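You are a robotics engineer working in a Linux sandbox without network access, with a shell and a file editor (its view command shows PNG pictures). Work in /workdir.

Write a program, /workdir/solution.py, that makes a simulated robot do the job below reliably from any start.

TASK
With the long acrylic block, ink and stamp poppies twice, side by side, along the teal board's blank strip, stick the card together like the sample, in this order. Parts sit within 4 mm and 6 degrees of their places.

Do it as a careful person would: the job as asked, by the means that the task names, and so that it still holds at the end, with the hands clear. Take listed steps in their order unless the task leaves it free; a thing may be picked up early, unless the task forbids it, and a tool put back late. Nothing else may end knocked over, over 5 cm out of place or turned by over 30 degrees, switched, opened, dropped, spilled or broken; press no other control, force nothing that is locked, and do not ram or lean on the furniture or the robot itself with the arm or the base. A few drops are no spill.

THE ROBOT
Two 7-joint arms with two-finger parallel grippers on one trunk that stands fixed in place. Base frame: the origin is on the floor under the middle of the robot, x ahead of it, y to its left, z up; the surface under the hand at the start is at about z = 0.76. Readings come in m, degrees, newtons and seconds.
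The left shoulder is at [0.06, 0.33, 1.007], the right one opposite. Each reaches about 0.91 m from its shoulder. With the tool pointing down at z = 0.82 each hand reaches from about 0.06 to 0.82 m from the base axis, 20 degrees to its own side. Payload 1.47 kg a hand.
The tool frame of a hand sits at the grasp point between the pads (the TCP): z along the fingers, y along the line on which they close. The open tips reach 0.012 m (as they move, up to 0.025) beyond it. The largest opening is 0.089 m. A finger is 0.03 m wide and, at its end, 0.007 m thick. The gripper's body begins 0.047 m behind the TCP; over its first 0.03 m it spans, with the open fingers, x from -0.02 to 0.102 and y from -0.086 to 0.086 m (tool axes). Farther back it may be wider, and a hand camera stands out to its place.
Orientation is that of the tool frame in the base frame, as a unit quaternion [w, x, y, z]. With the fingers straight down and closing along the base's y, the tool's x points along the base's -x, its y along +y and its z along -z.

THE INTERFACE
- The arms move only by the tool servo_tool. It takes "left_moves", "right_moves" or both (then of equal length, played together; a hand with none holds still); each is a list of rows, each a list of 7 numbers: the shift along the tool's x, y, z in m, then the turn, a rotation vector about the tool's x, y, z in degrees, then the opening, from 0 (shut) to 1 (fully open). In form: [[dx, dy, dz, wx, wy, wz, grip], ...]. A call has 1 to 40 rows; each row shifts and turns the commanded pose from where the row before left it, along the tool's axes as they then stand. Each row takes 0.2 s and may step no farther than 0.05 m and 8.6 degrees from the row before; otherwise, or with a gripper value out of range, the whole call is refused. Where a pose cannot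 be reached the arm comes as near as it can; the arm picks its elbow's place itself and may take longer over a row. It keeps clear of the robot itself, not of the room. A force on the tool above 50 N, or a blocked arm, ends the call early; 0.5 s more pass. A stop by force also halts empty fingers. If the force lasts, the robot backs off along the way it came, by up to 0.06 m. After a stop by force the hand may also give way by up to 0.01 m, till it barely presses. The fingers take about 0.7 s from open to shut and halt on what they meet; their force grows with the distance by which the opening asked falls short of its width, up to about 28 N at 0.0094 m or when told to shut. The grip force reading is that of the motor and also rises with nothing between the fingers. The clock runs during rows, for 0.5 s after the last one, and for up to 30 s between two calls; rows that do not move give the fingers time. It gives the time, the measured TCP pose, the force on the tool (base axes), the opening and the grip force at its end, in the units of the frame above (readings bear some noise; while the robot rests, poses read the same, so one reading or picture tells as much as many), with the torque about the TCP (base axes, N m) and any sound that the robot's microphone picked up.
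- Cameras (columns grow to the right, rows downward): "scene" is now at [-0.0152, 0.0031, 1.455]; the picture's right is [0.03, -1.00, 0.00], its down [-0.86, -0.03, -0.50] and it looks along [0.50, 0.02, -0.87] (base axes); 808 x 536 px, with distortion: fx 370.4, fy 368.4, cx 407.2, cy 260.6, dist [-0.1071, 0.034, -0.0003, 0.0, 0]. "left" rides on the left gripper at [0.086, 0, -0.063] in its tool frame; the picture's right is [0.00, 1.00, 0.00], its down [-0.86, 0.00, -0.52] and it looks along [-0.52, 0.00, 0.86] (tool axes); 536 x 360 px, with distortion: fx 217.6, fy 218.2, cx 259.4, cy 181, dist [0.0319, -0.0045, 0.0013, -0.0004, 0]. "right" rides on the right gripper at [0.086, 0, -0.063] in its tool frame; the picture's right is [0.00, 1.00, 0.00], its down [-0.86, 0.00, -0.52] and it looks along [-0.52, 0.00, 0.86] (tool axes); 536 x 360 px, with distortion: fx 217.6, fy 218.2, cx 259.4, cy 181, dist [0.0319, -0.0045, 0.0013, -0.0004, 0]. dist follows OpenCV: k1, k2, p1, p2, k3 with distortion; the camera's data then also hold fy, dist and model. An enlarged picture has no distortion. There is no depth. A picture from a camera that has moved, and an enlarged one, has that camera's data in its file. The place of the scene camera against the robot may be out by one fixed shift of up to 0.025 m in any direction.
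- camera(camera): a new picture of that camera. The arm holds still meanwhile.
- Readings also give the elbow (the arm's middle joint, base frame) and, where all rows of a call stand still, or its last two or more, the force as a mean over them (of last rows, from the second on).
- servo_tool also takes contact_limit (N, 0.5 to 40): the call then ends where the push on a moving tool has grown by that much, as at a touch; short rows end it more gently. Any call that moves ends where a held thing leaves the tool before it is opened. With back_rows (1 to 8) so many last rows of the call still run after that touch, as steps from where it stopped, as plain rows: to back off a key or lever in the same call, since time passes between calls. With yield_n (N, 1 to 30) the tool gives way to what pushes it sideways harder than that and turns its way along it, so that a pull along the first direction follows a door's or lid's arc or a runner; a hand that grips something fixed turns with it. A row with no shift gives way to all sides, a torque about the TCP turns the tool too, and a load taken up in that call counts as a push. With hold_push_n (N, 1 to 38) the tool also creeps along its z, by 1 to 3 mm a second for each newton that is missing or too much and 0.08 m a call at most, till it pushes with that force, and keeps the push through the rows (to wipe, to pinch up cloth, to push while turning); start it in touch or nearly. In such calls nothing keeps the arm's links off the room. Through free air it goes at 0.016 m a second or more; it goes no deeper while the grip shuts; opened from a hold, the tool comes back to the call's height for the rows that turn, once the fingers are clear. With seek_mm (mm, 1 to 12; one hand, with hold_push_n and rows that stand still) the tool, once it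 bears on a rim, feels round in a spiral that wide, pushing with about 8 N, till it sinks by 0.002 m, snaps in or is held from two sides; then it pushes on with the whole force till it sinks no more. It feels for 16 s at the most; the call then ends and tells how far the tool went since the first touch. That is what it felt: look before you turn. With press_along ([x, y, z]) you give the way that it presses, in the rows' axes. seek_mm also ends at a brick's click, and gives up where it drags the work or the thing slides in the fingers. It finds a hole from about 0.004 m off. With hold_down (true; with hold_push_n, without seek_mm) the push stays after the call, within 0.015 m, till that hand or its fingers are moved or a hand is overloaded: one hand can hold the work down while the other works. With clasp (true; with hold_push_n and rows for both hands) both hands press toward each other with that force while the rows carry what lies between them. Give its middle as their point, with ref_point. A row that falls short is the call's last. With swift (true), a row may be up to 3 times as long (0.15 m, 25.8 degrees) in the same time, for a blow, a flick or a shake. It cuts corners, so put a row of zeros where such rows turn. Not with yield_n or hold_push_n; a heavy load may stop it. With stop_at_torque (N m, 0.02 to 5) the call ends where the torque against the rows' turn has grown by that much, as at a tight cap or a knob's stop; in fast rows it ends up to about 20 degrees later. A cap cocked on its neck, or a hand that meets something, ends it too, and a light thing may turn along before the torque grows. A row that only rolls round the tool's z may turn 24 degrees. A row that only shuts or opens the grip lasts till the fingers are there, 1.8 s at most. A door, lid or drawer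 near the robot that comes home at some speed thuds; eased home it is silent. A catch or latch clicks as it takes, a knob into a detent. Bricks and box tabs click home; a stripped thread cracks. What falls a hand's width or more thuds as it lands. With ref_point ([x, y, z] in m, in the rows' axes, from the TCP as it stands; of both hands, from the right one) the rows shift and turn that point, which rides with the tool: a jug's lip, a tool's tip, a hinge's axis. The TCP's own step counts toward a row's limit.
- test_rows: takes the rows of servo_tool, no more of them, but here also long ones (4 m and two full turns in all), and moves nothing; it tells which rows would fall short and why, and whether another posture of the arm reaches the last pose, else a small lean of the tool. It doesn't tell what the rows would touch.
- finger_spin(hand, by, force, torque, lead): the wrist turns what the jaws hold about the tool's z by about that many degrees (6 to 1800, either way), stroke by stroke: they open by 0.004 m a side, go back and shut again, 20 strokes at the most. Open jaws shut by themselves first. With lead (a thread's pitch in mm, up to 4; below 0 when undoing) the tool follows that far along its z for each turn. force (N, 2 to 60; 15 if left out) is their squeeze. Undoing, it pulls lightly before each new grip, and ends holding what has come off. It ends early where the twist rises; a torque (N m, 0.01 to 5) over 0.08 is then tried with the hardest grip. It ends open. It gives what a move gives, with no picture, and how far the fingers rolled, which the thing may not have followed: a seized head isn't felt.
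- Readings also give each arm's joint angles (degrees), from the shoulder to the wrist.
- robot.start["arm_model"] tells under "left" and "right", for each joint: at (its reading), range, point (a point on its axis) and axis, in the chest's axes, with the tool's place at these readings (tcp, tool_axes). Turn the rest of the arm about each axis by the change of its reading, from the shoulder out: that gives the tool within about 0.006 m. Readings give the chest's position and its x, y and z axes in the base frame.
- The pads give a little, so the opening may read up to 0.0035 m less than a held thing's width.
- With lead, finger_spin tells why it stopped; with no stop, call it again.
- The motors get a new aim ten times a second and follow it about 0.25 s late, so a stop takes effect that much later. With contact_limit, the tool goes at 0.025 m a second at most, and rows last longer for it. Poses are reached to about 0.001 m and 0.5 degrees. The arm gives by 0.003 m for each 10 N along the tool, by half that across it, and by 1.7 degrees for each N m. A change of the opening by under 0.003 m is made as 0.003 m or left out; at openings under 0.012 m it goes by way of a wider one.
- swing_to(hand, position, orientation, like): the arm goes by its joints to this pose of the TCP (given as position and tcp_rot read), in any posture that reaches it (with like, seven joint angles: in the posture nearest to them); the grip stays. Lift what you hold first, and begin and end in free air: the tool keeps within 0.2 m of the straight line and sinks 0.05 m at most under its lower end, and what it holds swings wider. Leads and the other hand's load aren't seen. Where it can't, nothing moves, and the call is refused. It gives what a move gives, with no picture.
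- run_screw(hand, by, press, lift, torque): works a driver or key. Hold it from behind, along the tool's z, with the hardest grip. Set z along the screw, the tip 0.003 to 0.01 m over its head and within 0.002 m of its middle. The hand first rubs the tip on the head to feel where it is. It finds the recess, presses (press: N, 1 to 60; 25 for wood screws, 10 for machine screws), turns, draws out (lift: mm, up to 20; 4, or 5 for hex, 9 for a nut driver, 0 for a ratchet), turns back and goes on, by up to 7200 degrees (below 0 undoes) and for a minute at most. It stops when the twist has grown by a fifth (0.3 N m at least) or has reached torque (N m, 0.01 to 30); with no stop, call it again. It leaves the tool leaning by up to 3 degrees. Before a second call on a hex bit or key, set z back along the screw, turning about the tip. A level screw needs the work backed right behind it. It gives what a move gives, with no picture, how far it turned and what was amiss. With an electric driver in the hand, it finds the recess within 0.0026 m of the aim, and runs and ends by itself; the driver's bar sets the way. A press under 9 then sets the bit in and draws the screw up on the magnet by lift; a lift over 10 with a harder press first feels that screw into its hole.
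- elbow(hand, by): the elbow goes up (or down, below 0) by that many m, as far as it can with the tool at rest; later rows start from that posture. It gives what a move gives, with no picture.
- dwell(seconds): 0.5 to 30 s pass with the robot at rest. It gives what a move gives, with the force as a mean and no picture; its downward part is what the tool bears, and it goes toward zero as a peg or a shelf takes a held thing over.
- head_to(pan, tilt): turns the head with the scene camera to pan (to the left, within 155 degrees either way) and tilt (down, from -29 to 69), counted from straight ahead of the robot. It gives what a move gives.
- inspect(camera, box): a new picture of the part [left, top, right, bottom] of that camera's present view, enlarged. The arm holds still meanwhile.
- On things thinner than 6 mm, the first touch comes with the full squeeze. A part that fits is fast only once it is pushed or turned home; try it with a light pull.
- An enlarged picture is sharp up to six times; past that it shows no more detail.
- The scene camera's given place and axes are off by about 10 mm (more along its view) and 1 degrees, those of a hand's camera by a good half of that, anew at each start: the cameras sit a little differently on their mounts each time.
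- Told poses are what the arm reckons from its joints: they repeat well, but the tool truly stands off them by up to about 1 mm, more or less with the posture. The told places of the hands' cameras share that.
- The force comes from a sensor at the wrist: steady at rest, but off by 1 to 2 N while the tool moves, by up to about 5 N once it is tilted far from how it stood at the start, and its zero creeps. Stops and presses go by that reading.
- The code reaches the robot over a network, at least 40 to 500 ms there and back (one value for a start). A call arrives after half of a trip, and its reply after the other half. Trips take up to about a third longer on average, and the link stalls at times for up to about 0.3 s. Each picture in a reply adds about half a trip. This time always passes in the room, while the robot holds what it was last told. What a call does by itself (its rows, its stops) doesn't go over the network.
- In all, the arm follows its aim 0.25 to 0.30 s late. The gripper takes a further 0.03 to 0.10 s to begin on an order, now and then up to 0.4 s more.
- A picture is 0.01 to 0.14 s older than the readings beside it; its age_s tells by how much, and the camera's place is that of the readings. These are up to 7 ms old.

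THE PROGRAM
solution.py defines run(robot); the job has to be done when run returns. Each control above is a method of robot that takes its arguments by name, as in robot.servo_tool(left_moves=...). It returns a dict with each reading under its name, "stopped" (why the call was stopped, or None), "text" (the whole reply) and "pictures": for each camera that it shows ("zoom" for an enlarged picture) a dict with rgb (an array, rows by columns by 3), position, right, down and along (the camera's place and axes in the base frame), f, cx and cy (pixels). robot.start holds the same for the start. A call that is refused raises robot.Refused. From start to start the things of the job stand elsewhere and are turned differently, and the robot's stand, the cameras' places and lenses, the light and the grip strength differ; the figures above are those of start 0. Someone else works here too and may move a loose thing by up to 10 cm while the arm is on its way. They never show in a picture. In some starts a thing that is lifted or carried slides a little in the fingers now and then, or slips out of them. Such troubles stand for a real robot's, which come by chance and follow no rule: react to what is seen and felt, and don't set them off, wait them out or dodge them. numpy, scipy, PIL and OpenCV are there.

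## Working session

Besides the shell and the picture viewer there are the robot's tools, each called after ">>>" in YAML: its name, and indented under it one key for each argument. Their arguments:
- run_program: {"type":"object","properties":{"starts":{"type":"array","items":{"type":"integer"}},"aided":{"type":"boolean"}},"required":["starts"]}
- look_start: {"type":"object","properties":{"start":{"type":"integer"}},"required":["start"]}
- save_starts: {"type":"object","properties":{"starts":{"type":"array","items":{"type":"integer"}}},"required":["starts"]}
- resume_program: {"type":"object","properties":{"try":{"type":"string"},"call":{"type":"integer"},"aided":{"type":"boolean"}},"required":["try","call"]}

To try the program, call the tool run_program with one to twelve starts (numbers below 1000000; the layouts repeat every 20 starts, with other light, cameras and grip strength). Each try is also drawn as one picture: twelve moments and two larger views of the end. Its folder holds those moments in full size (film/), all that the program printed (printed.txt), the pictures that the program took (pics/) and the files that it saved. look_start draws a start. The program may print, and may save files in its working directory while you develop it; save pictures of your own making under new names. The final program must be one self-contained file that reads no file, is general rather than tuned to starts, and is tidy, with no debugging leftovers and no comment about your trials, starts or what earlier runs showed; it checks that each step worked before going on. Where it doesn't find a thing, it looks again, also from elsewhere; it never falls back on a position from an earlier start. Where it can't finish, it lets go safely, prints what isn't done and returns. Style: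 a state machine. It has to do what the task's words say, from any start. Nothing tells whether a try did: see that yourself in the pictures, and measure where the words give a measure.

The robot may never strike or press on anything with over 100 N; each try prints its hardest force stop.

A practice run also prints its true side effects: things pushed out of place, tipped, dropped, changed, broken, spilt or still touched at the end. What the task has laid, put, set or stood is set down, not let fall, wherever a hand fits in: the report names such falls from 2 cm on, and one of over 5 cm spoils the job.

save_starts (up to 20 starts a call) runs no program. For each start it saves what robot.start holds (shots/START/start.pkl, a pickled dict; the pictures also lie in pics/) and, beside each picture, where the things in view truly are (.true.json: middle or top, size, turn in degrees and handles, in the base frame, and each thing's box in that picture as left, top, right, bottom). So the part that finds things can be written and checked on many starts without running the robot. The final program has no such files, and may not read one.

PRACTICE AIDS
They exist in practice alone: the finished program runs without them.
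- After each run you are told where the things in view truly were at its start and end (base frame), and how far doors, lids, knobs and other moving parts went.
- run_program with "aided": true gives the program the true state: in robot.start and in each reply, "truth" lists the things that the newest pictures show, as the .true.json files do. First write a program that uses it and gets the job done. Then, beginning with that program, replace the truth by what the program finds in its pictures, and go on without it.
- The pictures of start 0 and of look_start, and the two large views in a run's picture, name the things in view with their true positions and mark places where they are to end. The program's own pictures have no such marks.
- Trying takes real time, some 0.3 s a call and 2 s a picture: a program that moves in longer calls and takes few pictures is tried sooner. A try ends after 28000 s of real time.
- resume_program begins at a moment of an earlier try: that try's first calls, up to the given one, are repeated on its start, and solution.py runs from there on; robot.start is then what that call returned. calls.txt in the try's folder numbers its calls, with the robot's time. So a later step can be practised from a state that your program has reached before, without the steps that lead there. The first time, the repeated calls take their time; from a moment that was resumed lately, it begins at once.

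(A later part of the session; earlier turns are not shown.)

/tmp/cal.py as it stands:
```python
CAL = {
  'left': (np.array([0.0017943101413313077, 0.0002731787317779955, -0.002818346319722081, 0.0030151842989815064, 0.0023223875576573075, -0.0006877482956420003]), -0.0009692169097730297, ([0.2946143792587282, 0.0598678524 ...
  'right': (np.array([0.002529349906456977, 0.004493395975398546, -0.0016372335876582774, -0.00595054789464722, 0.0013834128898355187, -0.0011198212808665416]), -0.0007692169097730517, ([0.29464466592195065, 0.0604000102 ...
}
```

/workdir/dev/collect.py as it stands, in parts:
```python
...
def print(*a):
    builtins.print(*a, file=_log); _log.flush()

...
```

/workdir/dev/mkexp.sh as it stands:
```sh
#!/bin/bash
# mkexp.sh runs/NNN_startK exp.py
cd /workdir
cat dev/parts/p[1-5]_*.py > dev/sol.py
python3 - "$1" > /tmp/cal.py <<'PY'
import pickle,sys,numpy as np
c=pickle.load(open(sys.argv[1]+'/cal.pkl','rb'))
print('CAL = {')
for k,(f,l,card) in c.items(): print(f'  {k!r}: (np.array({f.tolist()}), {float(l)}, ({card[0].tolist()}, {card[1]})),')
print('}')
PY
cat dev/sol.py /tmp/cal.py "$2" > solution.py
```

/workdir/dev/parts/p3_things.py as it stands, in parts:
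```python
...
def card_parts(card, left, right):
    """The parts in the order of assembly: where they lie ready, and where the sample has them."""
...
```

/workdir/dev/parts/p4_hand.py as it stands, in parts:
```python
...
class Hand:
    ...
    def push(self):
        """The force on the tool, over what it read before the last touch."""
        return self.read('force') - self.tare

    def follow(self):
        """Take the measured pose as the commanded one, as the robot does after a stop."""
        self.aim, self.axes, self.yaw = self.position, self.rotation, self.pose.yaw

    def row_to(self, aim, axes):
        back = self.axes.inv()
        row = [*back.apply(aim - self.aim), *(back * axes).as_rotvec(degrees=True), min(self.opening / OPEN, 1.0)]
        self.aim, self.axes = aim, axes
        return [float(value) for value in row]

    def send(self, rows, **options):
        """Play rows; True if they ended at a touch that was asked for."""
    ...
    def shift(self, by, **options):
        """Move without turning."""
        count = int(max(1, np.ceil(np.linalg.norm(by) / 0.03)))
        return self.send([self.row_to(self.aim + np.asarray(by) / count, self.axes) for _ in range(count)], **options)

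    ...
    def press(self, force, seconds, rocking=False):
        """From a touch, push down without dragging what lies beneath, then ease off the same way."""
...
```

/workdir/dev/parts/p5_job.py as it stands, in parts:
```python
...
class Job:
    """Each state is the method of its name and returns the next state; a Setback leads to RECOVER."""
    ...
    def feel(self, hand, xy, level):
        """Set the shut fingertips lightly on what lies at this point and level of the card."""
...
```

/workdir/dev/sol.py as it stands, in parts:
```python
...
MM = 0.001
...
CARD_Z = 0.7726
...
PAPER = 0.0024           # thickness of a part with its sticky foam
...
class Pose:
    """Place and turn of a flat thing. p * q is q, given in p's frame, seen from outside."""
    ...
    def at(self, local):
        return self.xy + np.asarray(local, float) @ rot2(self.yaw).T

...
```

```bash
cd /workdir; awk '/^NUDGE/{f=1; print} /^FIND/{f=0} f&&!/^NUDGE/' runs/044_start12/log.txt | grep -E "^NUDGE|touch|true (red paper|green|black poppy|cream|red dot)|lift" | sed 's/ cpu.*//; s/  */ /g; s/lift [0-9.]* q//; s/at \[.*\] tip/tip/; s/low [0-9.]* //' | awk '/^NUDGE/{printf "\n%s",$0; next} {printf "%s",$0}' | cut -c1-330; echo; awk '/^PRESS red poppy call/{f=1} /^NEXT red poppy/{f=0} f' runs/044_start12/log.txt | cut -c1-150
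```

```text
NUDGE upper border call 107 t 559.3 true red dotted border: (348, 62, 774, -87, 0) true red dotted border: (273, 60, 774, -90, 0) touch True tip 774.1 F [0.1, 0.3, -0.1] true red dotted border: (346, 61, 774, -89, 1) true red dotted border: (345, 61, 774, -89, 1) true red dotted border: (345, 61, 774, -89, 0)  0.96  0.75  0.55  
NUDGE red poppy call 232 t 777.6 touch True tip 775.1 F [-0.2, 0.1, 0.3]  0.97  0.88  0.70  0.50
NUDGE red poppy call 253 t 805.5 touch True tip 775.1 F [-0.2, 0.4, 0.8]  0.96  0.88  0.70  0.52
NUDGE red poppy call 274 t 833.2 touch True tip 775.1 F [0.2, 0.5, 0.6]  0.96  0.89  0.71  0.53
NUDGE red poppy call 295 t 862.5 touch True tip 775.2 F [-0.2, 0.1, 0.7]  0.97  0.86  0.67  0.49
NUDGE red poppy call 317 t 895.2 touch True tip 775.2 F [-0.1, 0.0, 0.7]  0.96  0.86  0.68  0.49
NUDGE red poppy call 337 t 923.1 touch True tip 775.1 F [-0.2, 0.4, 1.0]  0.97  0.87  0.69  0.50
NUDGE banner call 406 t 1032.5 true green banner: (252, 96, 774, -93, 0) touch True tip 775.0 F [0.0, 0.0, 0.6] true red paper poppy: (255, 42, 774, -78, 0) true red paper poppy: (254, 42, 774, -78, 0)  0.95  0.89  0.78  0.67
NUDGE banner call 419 t 1050.7 touch True tip 775.2 F [-0.1, -0.1, 0.8]  0.96  0.90  0.83  0.74
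NUDGE banner call 429 t 1065.0 touch True tip 775.1 F [0.0, 0.0, 0.4]  0.94  0.88  0.83  0.74
NUDGE banner call 442 t 1083.2 touch True tip 775.0 F [-0.3, 0.1, 0.6]  0.94  0.88  0.85  0.78
NUDGE banner call 455 t 1101.3 touch True tip 775.0 F [-0.2, 0.0, 0.8]  0.94  0.88  0.84  0.78
NUDGE banner call 469 t 1125.2 touch True tip 775.1 F [-0.1, 0.2, 1.4]  0.95  0.86  0.84  0.76
NUDGE orange poppy's centre call 525 t 1208.4 touch True tip 779.9 F [0.0, 0.3, 0.7] true red dotted border: (345, 61, 774, -89, 0) true green banner: (251, 96, 774, -93, 0) true black poppy centre: (258, 8, 777, -90, 0)  0.96  0.86  0.81  0.68
NUDGE orange poppy's centre call 538 t 1225.3 true red dotted border: (345, 61, 774, -88, 0) touch True tip 779.8 F [0.0, 0.2, 0.8]  0.95  0.84  0.84  0.72
NUDGE orange poppy's centre call 551 t 1241.2 touch True tip 779.8 F [0.0, 0.1, 0.6]  0.95  0.84  0.75  0.60
NUDGE orange poppy's centre call 561 t 1253.8 touch True tip 780.0 F [-0.1, 0.4, 0.6] true black poppy centre: (258, 9, 777, -90, 0)  0.95  0.82  0.76  0.61
NUDGE orange poppy's centre call 574 t 1269.8 touch True tip 779.8 F [-0.2, 0.5, 0.6]  0.96  0.87  0.78  0.65
NUDGE orange poppy's centre call 585 t 1283.4 touch True tip 779.9 F [-0.2, 0.1, 0.4]  0.96  0.85  0.82  0.68
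NUDGE red poppy's centre call 643 t 1364.8 true black poppy centre: (252, 37, 777, -90, 0) touch True tip 779.8 F [0.0, -0.2, 1.2]  0.97  0.88  0.80  0.67
NUDGE red poppy's centre call 655 t 1380.4 touch True tip 779.8 F [-0.1, 0.2, 1.0]  0.97  0.89  0.82  0.69
NUDGE red poppy's centre call 668 t 1397.0 touch True tip 779.8 F [0.3, -0.3, 0.3]  0.96  0.93  0.82  0.68
NUDGE red poppy's centre call 681 t 1414.0 touch True tip 779.9 F [-0.3, 0.0, 0.8] true black poppy centre: (259, 9, 777, -90, 0)  0.97  0.91  0.82  0.69
NUDGE red poppy's centre call 694 t 1430.5 touch True tip 779.7 F [-0.5, -0.1, 0.6] true red paper poppy: (256, 47, 774, -75, 0) true black poppy centre: (254, 42, 777, -88, 0) true red paper poppy: (256, 48, 780, -74, 0) true black poppy centre: (254, 42, 784, -87, 0) true black poppy centre: (255, 42, 784, -87, 0)  0.97  0.92 

PRESS red poppy call 359 t 956.4 cpu 20
   open 0.0 gap 0.0 gf 22.8 at [254.0, 41.4, 830.7] F [0.5, 0.3, 0.5]
   settle off [-0.4, 0.2, 0.5] yaw 0.2 n 364 j7 -36.8
   touch True at [255.2, 40.8, 800.6] tip 775.3 low 797.3 F [-0.6, 0.4, 0.7]
      true red paper poppy: (254, 43, 774, -78, 0)
   press 5 [-0.3,-2.2,-0.3][0.1,-2.0,6.2] [-0.2,0.6,-0.3][-0.2,0.2,0.3]
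   pic 71 call 372
   pic 72 call 374
   lift 775.0 q 0.96
   lift 778.0 q 0.89
   lift 779.5 q 0.78
   lift 781.0 q 0.66
FIND red poppy call 374 t 979.2 cpu 20
   pic 73 call 377
   see red poppy (254.4,42.9,12.4) q 0.93 near (255.0,41.3,11.6) base 772.6 card (-40.7,-17.1,12.2)
   cardfit (294.7,60.4,0.1) rel (-0.3,0.3,-0.1)
   LAID red poppy pressed True err (-0.3,3.6,12.3) gap 2.2
```

```bash
cd /workdir; head -3 runs/044_start12/calls.txt | cut -c1-150; wc -l runs/044_start12/calls.txt; sed -n '230,234p;486,490p' runs/044_start12/calls.txt | cut -c1-150; cat > dev/exp9.py <<'EOF'

def tr(r, w):
    t = [t for t in r.get('truth', []) if w in t['name']]
    return np.array([*(round(v*1000) for v in t[0]['centre']), round(t[0].get('yaw'))]) if t else np.zeros(4)
def run(robot):
    job = Job(robot); h = job.left
    h.fix, h.level, card = CAL['left']; h.card = Pose(*card)
    h.yaw = 80; h.follow()
    out = open('exp.txt', 'w')
    def log(*a): print(*a, file=out, flush=True)
    t = card_parts(h.card, h, h)[4]; job.to_do = [t]; xy = h.card.at((-0.040, -0.0185))
    def drag(extra, d):
        global xy_
        job.feel(h, xy, CARD_Z + PAPER); f0 = h.push[2]; p0, c0, h0 = tr(h.reading, 'red paper'), tr(h.reading, 'cream'), h.position
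        h.shift((0, 0, -extra * MM)); f1 = h.push[2]
        h.send([h.row_to(h.aim + np.array([d[0], d[1], 0]) * MM / 4, h.axes) for _ in range(4)]); f2 = np.round(h.push, 1); dh = np.round((h.position - h0) * 1000, 1)
        h.shift((0, 0, 7 * MM))
        log('extra', extra, 'F %.1f %.1f' % (f0, f1), f2, 'hand', dh, 'poppy', tr(h.reading, 'red paper') - p0, 'card', tr(h.reading, 'cream') - c0)
    for extra in (0.25, 0.5, 0.75, 1.0, 1.3, 1.6):
        for s in (1, -1): drag(extra, (0, 4 * s))
    for k in range(4):
        job.feel(h, xy, CARD_Z + PAPER); p0, c0 = tr(h.reading, 'red paper'), tr(h.reading, 'cream')
        h.press(9, 1.0, rocking=True); h.shift((0, 0, 7 * MM)); log('PRESS poppy', tr(h.reading, 'red paper') - p0, 'card', tr(h.reading, 'cream') - c0)
        for s in (1, -1): drag(0.75, (0, 4 * s))
EOF
dev/mkexp.sh runs/040_start12 dev/exp9.py
```

```text
1 1.2 s servo_tool
2 3.7 s swing_to
3 5.5 s servo_tool
1369 runs/044_start12/calls.txt
230 355.1 s servo_tool
231 356.2 s servo_tool
232 357.8 s servo_tool
233 359.0 s servo_tool
234 360.3 s servo_tool
486 774.8 s servo_tool
487 777.6 s servo_tool
488 778.0 s camera
489 779.9 s servo_tool
490 781.1 s servo_tool
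```

```bash
cd /workdir; ls; ls dev dev/parts; cat dev/exp9.py; wc -l dev/parts/*
```

```text
dev
pics
runs
shots
solution.py
start0
dev:
base.py
brief.sh
build.sh
cal10.py
cal_test.py
cam.py
collect.py
core0.py
devopts.py
ed.py
exp1.py
exp2.py
exp3.py
exp4.py
exp5.py
exp6.py
exp7.py
exp8.py
exp9.py
geo1.py
geo2.py
keep_dev.py
laid.sh
log.txt
mkexp.sh
mkres.sh
mont.py
ortho.py
parts
parts_v29
pics.py
resume_parts.py
sol.py
stats.py
sum.sh
t2.py
t3.py
t4.py
t5.py
t6.py
t_vis.py
vis.py
wrap.py

dev/parts:
p1_geometry.py
p2_vision.py
p3_things.py
p4_hand.py
p5_job.py

def tr(r, w):
    t = [t for t in r.get('truth', []) if w in t['name']]
    return np.array([*(round(v*1000) for v in t[0]['centre']), round(t[0].get('yaw'))]) if t else np.zeros(4)
def run(robot):
    job = Job(robot); h = job.left
    h.fix, h.level, card = CAL['left']; h.card = Pose(*card)
    h.yaw = 80; h.follow()
    out = open('exp.txt', 'w')
    def log(*a): print(*a, file=out, flush=True)
    t = card_parts(h.card, h, h)[4]; job.to_do = [t]; xy = h.card.at((-0.040, -0.0185))
    def drag(extra, d):
        global xy_
        job.feel(h, xy, CARD_Z + PAPER); f0 = h.push[2]; p0, c0, h0 = tr(h.reading, 'red paper'), tr(h.reading, 'cream'), h.position
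        h.shift((0, 0, -extra * MM)); f1 = h.push[2]
        h.send([h.row_to(h.aim + np.array([d[0], d[1], 0]) * MM / 4, h.axes) for _ in range(4)]); f2 = np.round(h.push, 1); dh = np.round((h.position - h0) * 1000, 1)
        h.shift((0, 0, 7 * MM))
        log('extra', extra, 'F %.1f %.1f' % (f0, f1), f2, 'hand', dh, 'poppy', tr(h.reading, 'red paper') - p0, 'card', tr(h.reading, 'cream') - c0)
    for extra in (0.25, 0.5, 0.75, 1.0, 1.3, 1.6):
        for s in (1, -1): drag(extra, (0, 4 * s))
    for k in range(4):
        job.feel(h, xy, CARD_Z + PAPER); p0, c0 = tr(h.reading, 'red paper'), tr(h.reading, 'cream')
        h.press(9, 1.0, rocking=True); h.shift((0, 0, 7 * MM)); log('PRESS poppy', tr(h.reading, 'red paper') - p0, 'card', tr(h.reading, 'cream') - c0)
        for s in (1, -1): drag(0.75, (0, 4 * s))
  114 dev/parts/p1_geometry.py
  248 dev/parts/p2_vision.py
  129 dev/parts/p3_things.py
  185 dev/parts/p4_hand.py
  636 dev/parts/p5_job.py
 1312 total
```

```bash
cd /workdir; cat dev/parts/p4_hand.py
```

```text
# ---------------------------------------------------------------- the hands

OPEN = 0.0888
GOOD_POSTURE = [25, -45, -50, 125, -35, 90, -110]
CAMERA_OUTLINE = rectangle(40, 50, (-82, 0))         # in the hand's frame


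class Setback(Exception):
    """A step did not work out; the job recovers and tries it again."""


def tip_reach(opening):
    """How far the fingertips stand beyond the TCP: they swing on links 55 mm long."""
    return 0.055 * np.sqrt(1 - (0.6448 - (OPEN - opening) / 0.11) ** 2) - 0.029


def downward(yaw):
    return Rotation.from_euler('yz', (180, yaw), degrees=True)


class Hand:
    """An arm with its fingers pointing down. In the hand's flat frame they close along
    the second axis, and the camera rides on the negative side of the first."""

    def __init__(self, robot, side):
        self.robot, self.side = robot, side
        self.sign = 1 if side == 'left' else -1
        self.reading = robot.start
        self.fix, self.level = np.zeros(6), 0.0      # corrections of its camera and its heights
        self.card = None                             # the card's pose as this hand sees it
        self.tare, self.parked = np.zeros(3), False
        self.opening, self.yaw = float(self.read('finger_gap')), 0.0
        self.follow()

    def read(self, name):
        return np.array(self.reading[f'{self.side}_{name}'], float)

    @property
    def position(self):
        return self.read('position') - (0, 0, self.level)

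    @property
    def rotation(self):
        return Rotation.from_quat(np.roll(self.read('tcp_rot'), -1))

    @property
    def pose(self):
        x, y, _ = self.rotation.apply((-1, 0, 0))
        return Pose(self.position[:2], np.degrees(np.arctan2(y, x))).turned_towards(self.yaw, 360)

    @property
    def holding(self):
        return self.read('grasp_force') > 3 and self.read('finger_gap') > max(self.opening, 4 * MM)

    @property
    def push(self):
        """The force on the tool, over what it read before the last touch."""
        return self.read('force') - self.tare

    def follow(self):
        """Take the measured pose as the commanded one, as the robot does after a stop."""
        self.aim, self.axes, self.yaw = self.position, self.rotation, self.pose.yaw

    def row_to(self, aim, axes):
        back = self.axes.inv()
        row = [*back.apply(aim - self.aim), *(back * axes).as_rotvec(degrees=True), min(self.opening / OPEN, 1.0)]
        self.aim, self.axes = aim, axes
        return [float(value) for value in row]

    def send(self, rows, **options):
        """Play rows; True if they ended at a touch that was asked for."""
        self.reading = self.robot.servo_tool(**{f'{self.side}_moves': rows}, **options)
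        self.parked = False
        stopped = self.reading['stopped']
        if not stopped and np.linalg.norm(self.position - self.aim) < 0.015:
            return False
        self.follow()
        if stopped and 'contact_limit' in options and 'left the tool' not in stopped:
            return True
        raise Setback(stopped or f'the {self.side} arm fell short')

    def move(self, *waypoints, step=0.03):
        """Go in straight lines through (pose, height) waypoints."""
        path = [np.r_[self.aim, self.yaw]]
        for pose, z in waypoints:
            goal = np.r_[pose.xy, z, pose.yaw]
            change = goal - path[-1]
            count = np.ceil(max(np.linalg.norm(change[:3]) / step, abs(change[3]) / 7, 1))
            path += list(np.linspace(path[-1], goal, int(count) + 1)[1:])
        for first in range(1, len(path), 24):
            stretch = path[first:first + 24]
            self.yaw = stretch[-1][3]
            self.send([self.row_to(point[:3], downward(point[3])) for point in stretch])

    def shift(self, by, **options):
        """Move without turning."""
        count = int(max(1, np.ceil(np.linalg.norm(by) / 0.03)))
        return self.send([self.row_to(self.aim + np.asarray(by) / count, self.axes) for _ in range(count)], **options)

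    def rise_to(self, z):
        if self.aim[2] < z - MM:
            self.shift((0, 0, z - self.aim[2]))

    def set_opening(self, opening):
        self.opening = min(opening, OPEN)
        self.shift((0, 0, 0))

    def fly(self, pose, z, opening=None):
        """Go to a pose over the top of everything, unless it is close by."""
        cruise = max(z, self.aim[2], 0 if self.pose.close_to(pose, 0.02, 20) else TRAVEL_Z)
        self.rise_to(cruise)
        self.opening = self.opening if opening is None else min(opening, OPEN)
        self.move((pose, cruise), (pose, z), step=0.04)

    def settle(self, pose, z):
        """Go to a pose and make up for what the joints lag behind."""
        for _ in range(4):
            self.move((pose, z))
            lag, twist = self.position - self.aim, (self.rotation * self.axes.inv()).as_rotvec()
            if np.abs(lag).max() < 0.4 * MM and np.degrees(np.abs(twist).max()) < 0.3:
                return
            self.aim, self.axes = self.aim + 0.7 * lag, Rotation.from_rotvec(0.7 * twist) * self.axes

    def touch(self, lowest):
        """Sink gently to the height lowest; True if the hand met something on the way."""
        self.tare = self.read('force')
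        for _ in range(3):
            if not self.shift((0, 0, lowest - self.aim[2]), contact_limit=2.0):
                return False
            if self.push[2] > 0.25:
                break
        return True

    def press(self, force, seconds, rocking=False):
        """From a touch, push down without dragging what lies beneath, then ease off the same way."""
        start = self.aim
        for _ in range(10):
            if self.push[2] > 0.92 * force:
                break
            self.shift(MM * np.r_[0.12 * self.push[:2], -0.3 * min(force - self.push[2], 5)])
        else:
            raise Setback('nothing bore the push')
        if rocking:
            self.rock()
        self.reading = self.robot.dwell(seconds=seconds)
        self.send([self.row_to(self.aim + (start - self.aim) / left, self.axes) for left in (3, 2, 1)])

    def rock(self):
        """Roll the shut fingertips onto their front edge and onto their back edge, and stand them up again."""
        aim, axes, rows = self.aim, self.axes, []
        for side in (1, -1):
            edge = (-side * 6 * MM, 0, tip_reach(0))
            for lean in (5, 10, 15, 20, 20, 20, 15, 10, 5, 0):
                leaning = axes * Rotation.from_euler('y', side * lean, degrees=True)
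                rows.append(self.row_to(aim + axes.apply(edge) - leaning.apply(edge), leaning))
        self.send(rows)

    def park(self):
        """Lift the hand and swing it aside, into a posture that suits the whole job."""
        if self.parked:
            return
        with suppress(Setback):
            self.rise_to(TRAVEL_Z)
        with suppress(Setback):
            self.move((Pose((0.35, 0.25 * self.sign), self.yaw), 1.08), step=0.04)
        position, yaw = [0.35, 0.5 * self.sign, 1.08], 90.0 * self.sign
        self.reading = self.robot.swing_to(hand=self.side, position=position, like=GOOD_POSTURE,
                                           orientation=np.roll(downward(yaw).as_quat(), 1).tolist())
        self.yaw, self.parked = yaw, True
        self.follow()

    def look(self):
        """A view from this hand's camera, without its fingers."""
        picture = self.robot.camera(camera=self.side)['pictures'][self.side]
        view = View({**picture, 'position': np.subtract(picture['position'], (0, 0, self.level))}, self.fix)
        gap = self.read('finger_gap')
        tip = tip_reach(gap)
        finger = np.array([(x, y, z) for half, thick, z in ((0.014, 0.009, tip), (0.018, 0.016, tip - 0.03),
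                                                            (0.02, 0.03, -0.06))
                           for x in (-half, half) for y in (gap / 2, gap / 2 + thick)])
        for side in (1, -1):
            view.hide(self.position + self.rotation.apply(finger * (1, side, 1)))
        return view
```

```bash
cd /workdir; sed -n 1,420p dev/parts/p5_job.py
```

```text
# ---------------------------------------------------------------- the job

INK_FORCE, STAMP_FORCE, STICK_FORCE, SLIDE_FORCE = 14.0, 20.0, 9.0, 1.4
BLOCK_CARRY_Z = 0.80     # heights of a carried thing's base: low, in case it slips out
PART_CARRY_Z = 0.7875
LANE = 18 * MM           # parts travel along this line of the card, clear of easel and stands
GRIP_DEPTH = 8.4 * MM    # the fingertips reach this far under a part's top, so that it may slide a little
GAP = 1.8 * MM           # left between neighbours, so that none comes to lie on another's edge
SUPPORTS = (TABLE_Z, BOARD_Z, CARD_Z, CARD_Z + PAPER, STAND_Z, STAND_Z + PAPER)
MOST_PICKS, MOST_NUDGES, MOST_PRESSES, MOST_SETBACKS, MOST_STAMPINGS = 8, 6, 6, 8, 4


class State(Enum):
    SURVEY = auto()          # arms aside; find board, ink pad and block
    CALIBRATE = auto()       # each hand measures its camera and its height on the card
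    FIND = auto()            # look at the thing in turn and decide what it needs
    PICK = auto()
    INK = auto()
    STAMP = auto()
    CHECK_PRINT = auto()
    PUT_BACK = auto()        # the block
    LAY = auto()             # a part
    BRUSH = auto()           # off a neighbour's edge
    NUDGE = auto()           # into its place
    PRESS = auto()
    NEXT = auto()
    RECOVER = auto()
    FINISH = auto()
    DONE = auto()


class Job:
    """Each state is the method of its name and returns the next state; a Setback leads to RECOVER."""

    def __init__(self, robot):
        self.robot = robot
        self.left, self.right = Hand(robot, 'left'), Hand(robot, 'right')
        self.card_pattern = Pattern(pale, CARD_OUTLINE, 8 * MM, 0.5 * MM, least=0.45)
        self.print_pattern = print_pattern()
        self.block = self.pad = self.strip = self.block_home = self.label_photo = None
        self.parts, self.to_do = [], []
        self.calibrated = False
        self.block_step = State.INK                  # what comes next with the block in hand
        self.prints = self.stampings = self.setbacks = 0
        self.flaws = []

    def run(self):
        state = State.SURVEY
        while state is not State.DONE:
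            try:
                state = getattr(self, state.name.lower())()
            except (Setback, self.robot.Refused) as trouble:
                print(f'{state.name.lower()}: {trouble}')
                self.setbacks += 1
                if state is State.FINISH:
                    break
                state = State.RECOVER if self.setbacks <= MOST_SETBACKS else State.FINISH
        self.report()

    @property
    def thing(self):
        return self.to_do[0]

    # ------------------------------------------------------------ states

    def survey(self):
        for hand in (self.left, self.right):
            hand.park()
        card = self.find_board()
        self.left.card = self.right.card = card
        self.parts = card_parts(card, self.left, self.right)
        self.strip = self.parts[0]
        beside_board = card * spot(150, -370)
        self.block = Thing('acrylic block', self.right, label_pattern(), BLOCK_OUTLINE, 360, beside_board,
                           TABLE_Z, LABEL_Z - TABLE_Z, 0.02)
        self.pad = Thing('ink pad', self.right, Pattern(navy, FELT_OUTLINE, 5 * MM), FELT_OUTLINE, 180,
                         beside_board, TABLE_Z, 0.0125)
        self.to_do = [self.block] + self.parts
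        for thing in (self.block, self.pad):
            self.search_with_head(thing)
        return State.CALIBRATE

    def calibrate(self):
        rough = self.right.card
        self.calibrate_hand(self.left)
        self.left.park()
        self.right.card = self.left.card
        self.calibrate_hand(self.right)
        for part in self.parts:
            part.pose = part.hand.card * part.stand
        for thing in (self.block, self.pad):
            thing.pose = self.right.card * rough.inverse() * thing.pose
        self.locate(self.pad)
        self.calibrated = True
        return State.FIND

    def find(self):
        thing = self.thing
        self.other_hand().park()
        view = self.locate(thing)
        if thing is self.block:
            if self.block_home is None:
                self.block_home, self.label_photo = thing.pose, photo_pattern(view, LABEL_OUTLINE, thing.pose, LABEL_Z)
            at_home = thing.pose.close_to(self.block_home, 0.035, 15) and thing.base == TABLE_Z
            return State.NEXT if self.prints == len(PRINT_PLACES) and at_home else State.PICK
        if thing is self.strip and thing.pattern.colour is white:
            self.judge_prints(view)
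            thing.pattern = photo_pattern(view, thing.outline, thing.pose, thing.base + thing.face)
        if self.card_has_moved(thing.hand, view):
            return State.FIND
        if thing.pressed:
            if not self.in_place(thing, 4 * MM, 6):
                self.flaws.append(f'the {thing.name} is stuck off its place')
            return State.NEXT
        if not self.in_place(thing, 15 * MM, 36 if thing.slack == 0 else 10):
            return State.PICK
        gap = clearance(thing.pose.at(thing.outline), self.stuck_outlines(thing.hand))
        if gap < GAP / 2 and not thing.beneath and not thing.brushed:
            return State.BRUSH
        straight = min(4.0, np.degrees(4.4 * MM / np.ptp(thing.outline[:, 1])))
        return State.PRESS if self.in_place(thing, 3 * MM, straight) or thing.nudges >= MOST_NUDGES else State.NUDGE

    def pick(self):
        thing, hand = self.thing, self.thing.hand
        if thing.picks >= MOST_PICKS:
            return State.FINISH
        thing.picks += 1
        pose = self.best_grip(thing)[0]
        thing.failed_grips.append(pose)
        top = thing.base + thing.thickness + tip_reach(thing.width)      # the hand's height with the tips at its top
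        swing = tip_reach(thing.width) - tip_reach(hand.opening)         # the tips sink as they close
        depth, least = (16 * MM, 12 * MM) if thing is self.block else (GRIP_DEPTH, MM)
        hand.fly(pose, top + 0.02, self.opening_for(thing))
        hand.settle(pose, top + 5 * MM)
        if hand.touch(top - depth):
            if hand.position[2] + swing > top - least:
                raise Setback(f'the fingers landed on something at the {thing.name}')
            hand.shift((0, 0, swing))
        hand.set_opening(0 if thing is self.block else thing.width - 4 * MM)
        if not hand.holding:
            raise Setback(f'the fingers missed the {thing.name}')
        thing.failed_grips.clear()
        thing.held, thing.hang, thing.brushed = pose.inverse() * thing.pose, hand.position[2] - thing.base, False
        if self.block_step is State.STAMP:
            self.block_step = State.INK
        self.measure_grip(thing)
        hand.rise_to(self.carry_height(thing))
        return self.use_for(thing)

    def ink(self):
        self.locate(self.pad)
        felt = self.pad.pose.turned_towards(self.right.card.yaw, 180)
        for a in (2.5, -2.5):    # the felt is hardly larger than the stamp
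            self.set_stamp_on(felt * spot(a, 0), FELT_Z)
            if self.block.hang - tip_reach(self.block.width) > 10 * MM:
                self.release(self.block, FELT_Z)     # it has slid down: take it anew while the pad bears it
                return State.FIND
            self.right.press(INK_FORCE, 0.5)
        self.block_step = State.STAMP
        return self.block_step

    def stamp(self):
        self.locate(self.strip)
        self.set_stamp_on(self.strip.pose * PRINT_PLACES[self.prints], self.strip.base + PAPER)
        self.block_step = State.CHECK_PRINT
        self.stampings += 1
        self.right.press(STAMP_FORCE, 1.5)
        return self.block_step

    def check_print(self):
        self.go_beside(self.pad)
        view = self.head_view(self.strip.pose, 0.12)
        strip, _ = self.strip.find_in(view, self.strip.pose, self.strip.base, 0.05, 10)
        if strip is None:
            raise Setback('the strip is out of sight')
        place = strip * PRINT_PLACES[self.prints]
        if match(view, self.print_pattern, place, self.strip.base + PAPER, 12 * MM, 8)[1] >= self.print_pattern.least:
            self.prints += 1
        elif self.stampings >= MOST_STAMPINGS:
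            return State.FINISH
        self.block_step = State.INK if self.prints < len(PRINT_PLACES) else State.PUT_BACK
        return self.block_step

    def put_back(self):
        hand, block = self.right, self.block
        for a, b in ((0, 0), (30, 0), (-30, 0), (0, 30), (0, -30)):
            self.bring_block(self.block_home * spot(a, b), TABLE_Z + 0.02)
            if hand.touch(TABLE_Z + block.hang - 5 * MM) and hand.position[2] - block.hang < TABLE_Z + 4 * MM:
                self.release(block, TABLE_Z)
                return State.FIND
        raise Setback('there is no room for the block')

    def lay(self):
        part, hand = self.thing, self.thing.hand
        hover = part.place_z + 7 * MM + part.depth
        self.carry(part, hand.card * part.place)
        hand.move((self.hand_pose(part, hand.card * part.place), hover))
        if self.card_has_moved(hand, self.look_past_load(hand)):
            return State.LAY
        pose = self.hand_pose(part, self.aim_for(part))
        hand.fly(pose, hover)
        hand.settle(pose, hover)
        self.check_held(part)
        if self.finger_room(part, hand.pose, self.stuck_outlines(hand)) < 2 * MM:
            hand.touch(CARD_Z + PAPER + 0.5 * MM + part.depth)       # the tips stay off the stuck parts
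        elif not hand.touch(part.place_z + part.depth - 3 * MM):
            raise Setback(f'the {part.name} met nothing at its place')
        self.release(part, part.place_z)
        return State.FIND

    def brush(self):
        """Pass the fingertips from the neighbours over the part's edge: should it lean on them, it drops off."""
        part, hand = self.thing, self.thing.hand
        outward = np.sign(part.place.xy[0] - self.strip.place.xy[0])
        part.brushed = True
        for b in part.press_spots:
            self.feel(hand, part.pose.at((-outward * (part.width / 2 + 11 * MM), 1.4 * b * MM)), CARD_Z + PAPER)
            hand.shift((0, 0, MM))
            hand.shift(lift(rot2(hand.card.yaw) @ (outward * 8 * MM, 0), 0), contact_limit=2.5)
            hand.shift((0, 0, 5 * MM))
        return State.FIND

    def nudge(self):
        """Slide the part, or its worse end, under fingertips too light to make it stick."""
        part, hand = self.thing, self.thing.hand
        part.nudges += 1
        aim = self.aim_for(part).turned_towards(part.pose.yaw, part.symmetry or 1)
        end = max(((0, side * part.slack * MM) for side in (1, -1)),
                  key=lambda end: np.linalg.norm(aim.at(end) - part.pose.at(end)))
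        self.feel(hand, part.pose.at(end), part.base + part.thickness)
        z = hand.aim[2] - 0.3 * MM * (SLIDE_FORCE - hand.push[2])
        slid = Pose(hand.aim[:2] + aim.at(end) - part.pose.at(end), hand.yaw + aim.yaw - part.pose.yaw)
        hand.move((Pose(hand.aim[:2], hand.yaw), z), (slid, z), step=MM)
        part.pose = aim
        if not self.lift_off(hand):
            self.press_on(part, aim.at(end))
        return State.FIND

    def press(self):
        part = self.thing
        for b in part.press_spots:
            self.press_on(part, part.pose.at((0, b * MM)))
        part.pressed = True
        return State.FIND

    def next(self):
        self.to_do.pop(0)
        self.setbacks = 0
        return State.FIND if self.to_do else State.FINISH

    def recover(self):
        if not self.calibrated:
            return State.SURVEY
        thing, hand = self.thing, self.thing.hand
        if thing.held is not None:
            if hand.holding:
                hand.rise_to(self.carry_height(thing))
                return self.use_for(thing)
            thing.pose, thing.held = hand.pose * thing.held, None
        elif hand.holding:
            hand.set_opening(self.opening_for(thing))
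        hand.rise_to(self.look_height(thing))
        self.other_hand().park()
        if self.setbacks > 2:
            hand.park()
        self.search(thing)
        return State.FIND

    def finish(self):
        if self.to_do and self.thing.held is not None and self.thing.hand.holding:
            thing = self.thing
            if thing is self.block:
                thing.hand.move((self.hand_pose(thing, self.block_home), self.carry_height(thing)))
            thing.hand.touch(TABLE_Z + thing.depth - 3 * MM)
            self.release(thing, thing.hand.position[2] - thing.hang)
        for hand in (self.left, self.right):
            hand.park()
        return State.DONE

    def report(self):
        undone = [f'print {number} is missing' for number in range(self.prints + 1, len(PRINT_PLACES) + 1)]
        if self.block in self.to_do and self.block.picks:
            undone.append('the block may not be back in its place')
        undone += [f'the {part.name} is not stuck on' for part in self.parts if not part.pressed]
        undone += self.flaws
        print('Not done: ' + '; '.join(undone) + '.' if undone else 'The card is stamped and stuck together.')

    # ------------------------------------------------------------ finding things

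    def find_board(self):
        """The card's rough pose, from the teal board in the head's picture."""
        pattern = Pattern(teal, BOARD_OUTLINE, 24 * MM, 3 * MM, least=0.5)
        for pan, tilt in ((None, None), (0, 60), (20, 50), (-20, 50)):
            if pan is not None:
                self.robot.head_to(pan=pan, tilt=tilt)
            view = View(self.robot.camera(camera='scene')['pictures']['scene'])
            card, quality = match(view, pattern, Pose((0.45, 0)), BOARD_Z, 0.35, 30)
            if quality >= pattern.least:
                return card
        raise Setback('the teal board is not in sight')

    def calibrate_hand(self, hand):
        """Feel the card's height, then fit the camera's mount to views of the card from three sides."""
        hand.fly(hand.card * spot(0, 0, 90 * hand.sign), 1.0, OPEN)
        card, quality = match(hand.look(), self.card_pattern, hand.card, CARD_Z, 0.08, 10)
        if quality < self.card_pattern.least:
            raise Setback('the card is not in sight')
        z = CARD_Z + tip_reach(0)
        hand.fly(card * spot(-10, 0, 90 * hand.sign), z + 0.025, 0)
        if not hand.touch(z - 0.02):
            raise Setback('the card was not felt')
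        hand.level += hand.position[2] - z
        hand.follow()
        hand.rise_to(z + 0.02)
        sightings = []
        for turn, z in ((90, 0.85), (90, 0.935), (170, 0.935), (10, 0.935)):
            hand.fly(card * spot(-10, 0, turn * hand.sign), z, OPEN)
            view = View(hand.look().picture)
            pose, quality = match(view, self.card_pattern, card, CARD_Z, 0.05, 10)
            if quality >= self.card_pattern.least:
                sightings.append((view, pose))
        fix, card, agreement = fit_camera(sightings) if len(sightings) >= 3 else (None, None, 0)
        if agreement < 0.6:
            raise Setback('the views of the card do not agree')
        hand.fix, hand.card = fix, card

    def card_has_moved(self, hand, view):
        """Over the card, bring its pose up to date from a view; True if it was far off."""
        old = hand.card
        if depth_in(CARD_OUTLINE, old.local(hand.pose.xy)) < 0:
            return False
        for part in self.parts:
            if part.held is None:
                self.hide_part(view, hand, part)
        card = fit_card(view, old) or self.seek_card(hand)
        for either in (self.left, self.right):
            either.card = card * old.inverse() * either.card
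        for part in self.parts:
            if part is not self.thing:
                part.pose = card * old.inverse() * part.pose
        return not card.close_to(old, 4 * MM, 3)

    def seek_card(self, hand):
        """Find the card anew, from high above."""
        card = hand.card
        for reach, turn in ((0.12, 30), (0.02, 5)):
            hand.fly(card * spot(-10, 0, 90 * hand.sign), TRAVEL_Z)
            view = self.look_past_load(hand)
            card, quality = match(view, self.card_pattern, card, CARD_Z, reach, turn)
        if quality < self.card_pattern.least:
            raise Setback('the card is not in sight')
        return fit_card(view, card) or card

    def head_view(self, pose, half):
        """An enlarged picture from the head of the square around a pose."""
        whole = View(self.robot.camera(camera='scene')['pictures']['scene'])
        corners = whole.project(lift(pose.xy + rectangle(2, 2) / MM * half, BOARD_Z))
        size = np.array(whole.clear.shape[::-1])
        low = np.clip(corners.min(axis=0), 0, size - 40)
        box = [int(value) for value in (*low, *np.clip(corners.max(axis=0), low + 40, size))]
        return View(self.robot.inspect(camera='scene', box=box)['pictures']['zoom'])

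    def look_past_load(self, hand):
        """A view from a hand, without the thing that it carries."""
        view, load, z = hand.look(), self.thing, hand.position[2]
        if load.held is not None:
            view.hide(prism((hand.pose * load.held).at(1.05 * load.outline), z - load.depth,
                            z - load.hang + load.thickness))
        return view

    def look_for(self, thing):
        return self.hide_lookalikes(self.look_past_load(thing.hand), thing)

    def hide_lookalikes(self, view, thing):
        if thing.place is not None:
            for part in self.parts:
                if part is not thing and part.pattern.colour is thing.pattern.colour:
                    self.hide_part(view, thing.hand, part)
        return view

    def hide_part(self, view, hand, part):
        view.hide(prism(self.seen_by(hand, part).at(part.outline), part.base, part.base + part.thickness))

    def locate(self, thing):
        """Bring a thing's pose up to date from close by; returns the view that shows it."""
        for _ in range(4):
            if self.block.held is not None:
                self.go_beside(thing)
            else:
                thing.hand.fly(self.best_grip(thing)[0], self.look_height(thing), self.opening_for(thing))
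            view = self.look_for(thing)
            pose, _ = thing.find_in(view, thing.pose, thing.base, 0.03, 12)
            if pose is None:
                self.search(thing)
                continue
            as_expected = pose.close_to(thing.pose, 6 * MM, 8)
            thing.pose = pose
            if as_expected:
                return view
            self.measure_base(thing)
        raise Setback(f'the {thing.name} is not seen clearly')

    def search(self, thing):
        """Look for a thing from above, from several sides, and at last with the head."""
        hand, last = thing.hand, thing.pose
        yaw = hand.yaw if self.block.held is not None else hand.card.yaw + 90 * hand.sign
        supports = (TABLE_Z,) if thing is self.pad else (TABLE_Z, CARD_Z, STAND_Z)
        for a, back in ((0, 0.03), (0.04, 0.11), (0.04, -0.06)):
            hand.fly(Pose(last.xy + (a, 0), yaw) * Pose((-back, 0)), TRAVEL_Z)
            if self.spot_in(self.look_for(thing), thing, last, 0.13, supports):
                break
        else:
            hand.park()
            self.search_with_head(thing)
        self.measure_base(thing)

    def search_with_head(self, thing):
        for x, y in ((0, 0), (0.2, 0), (0, -0.25), (0, 0.25), (0.2, -0.25), (0.2, 0.25)):
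            middle = Pose(thing.pose.xy + (x, y), thing.pose.yaw)
            view = self.hide_lookalikes(self.head_view(middle, 0.2), thing)
```

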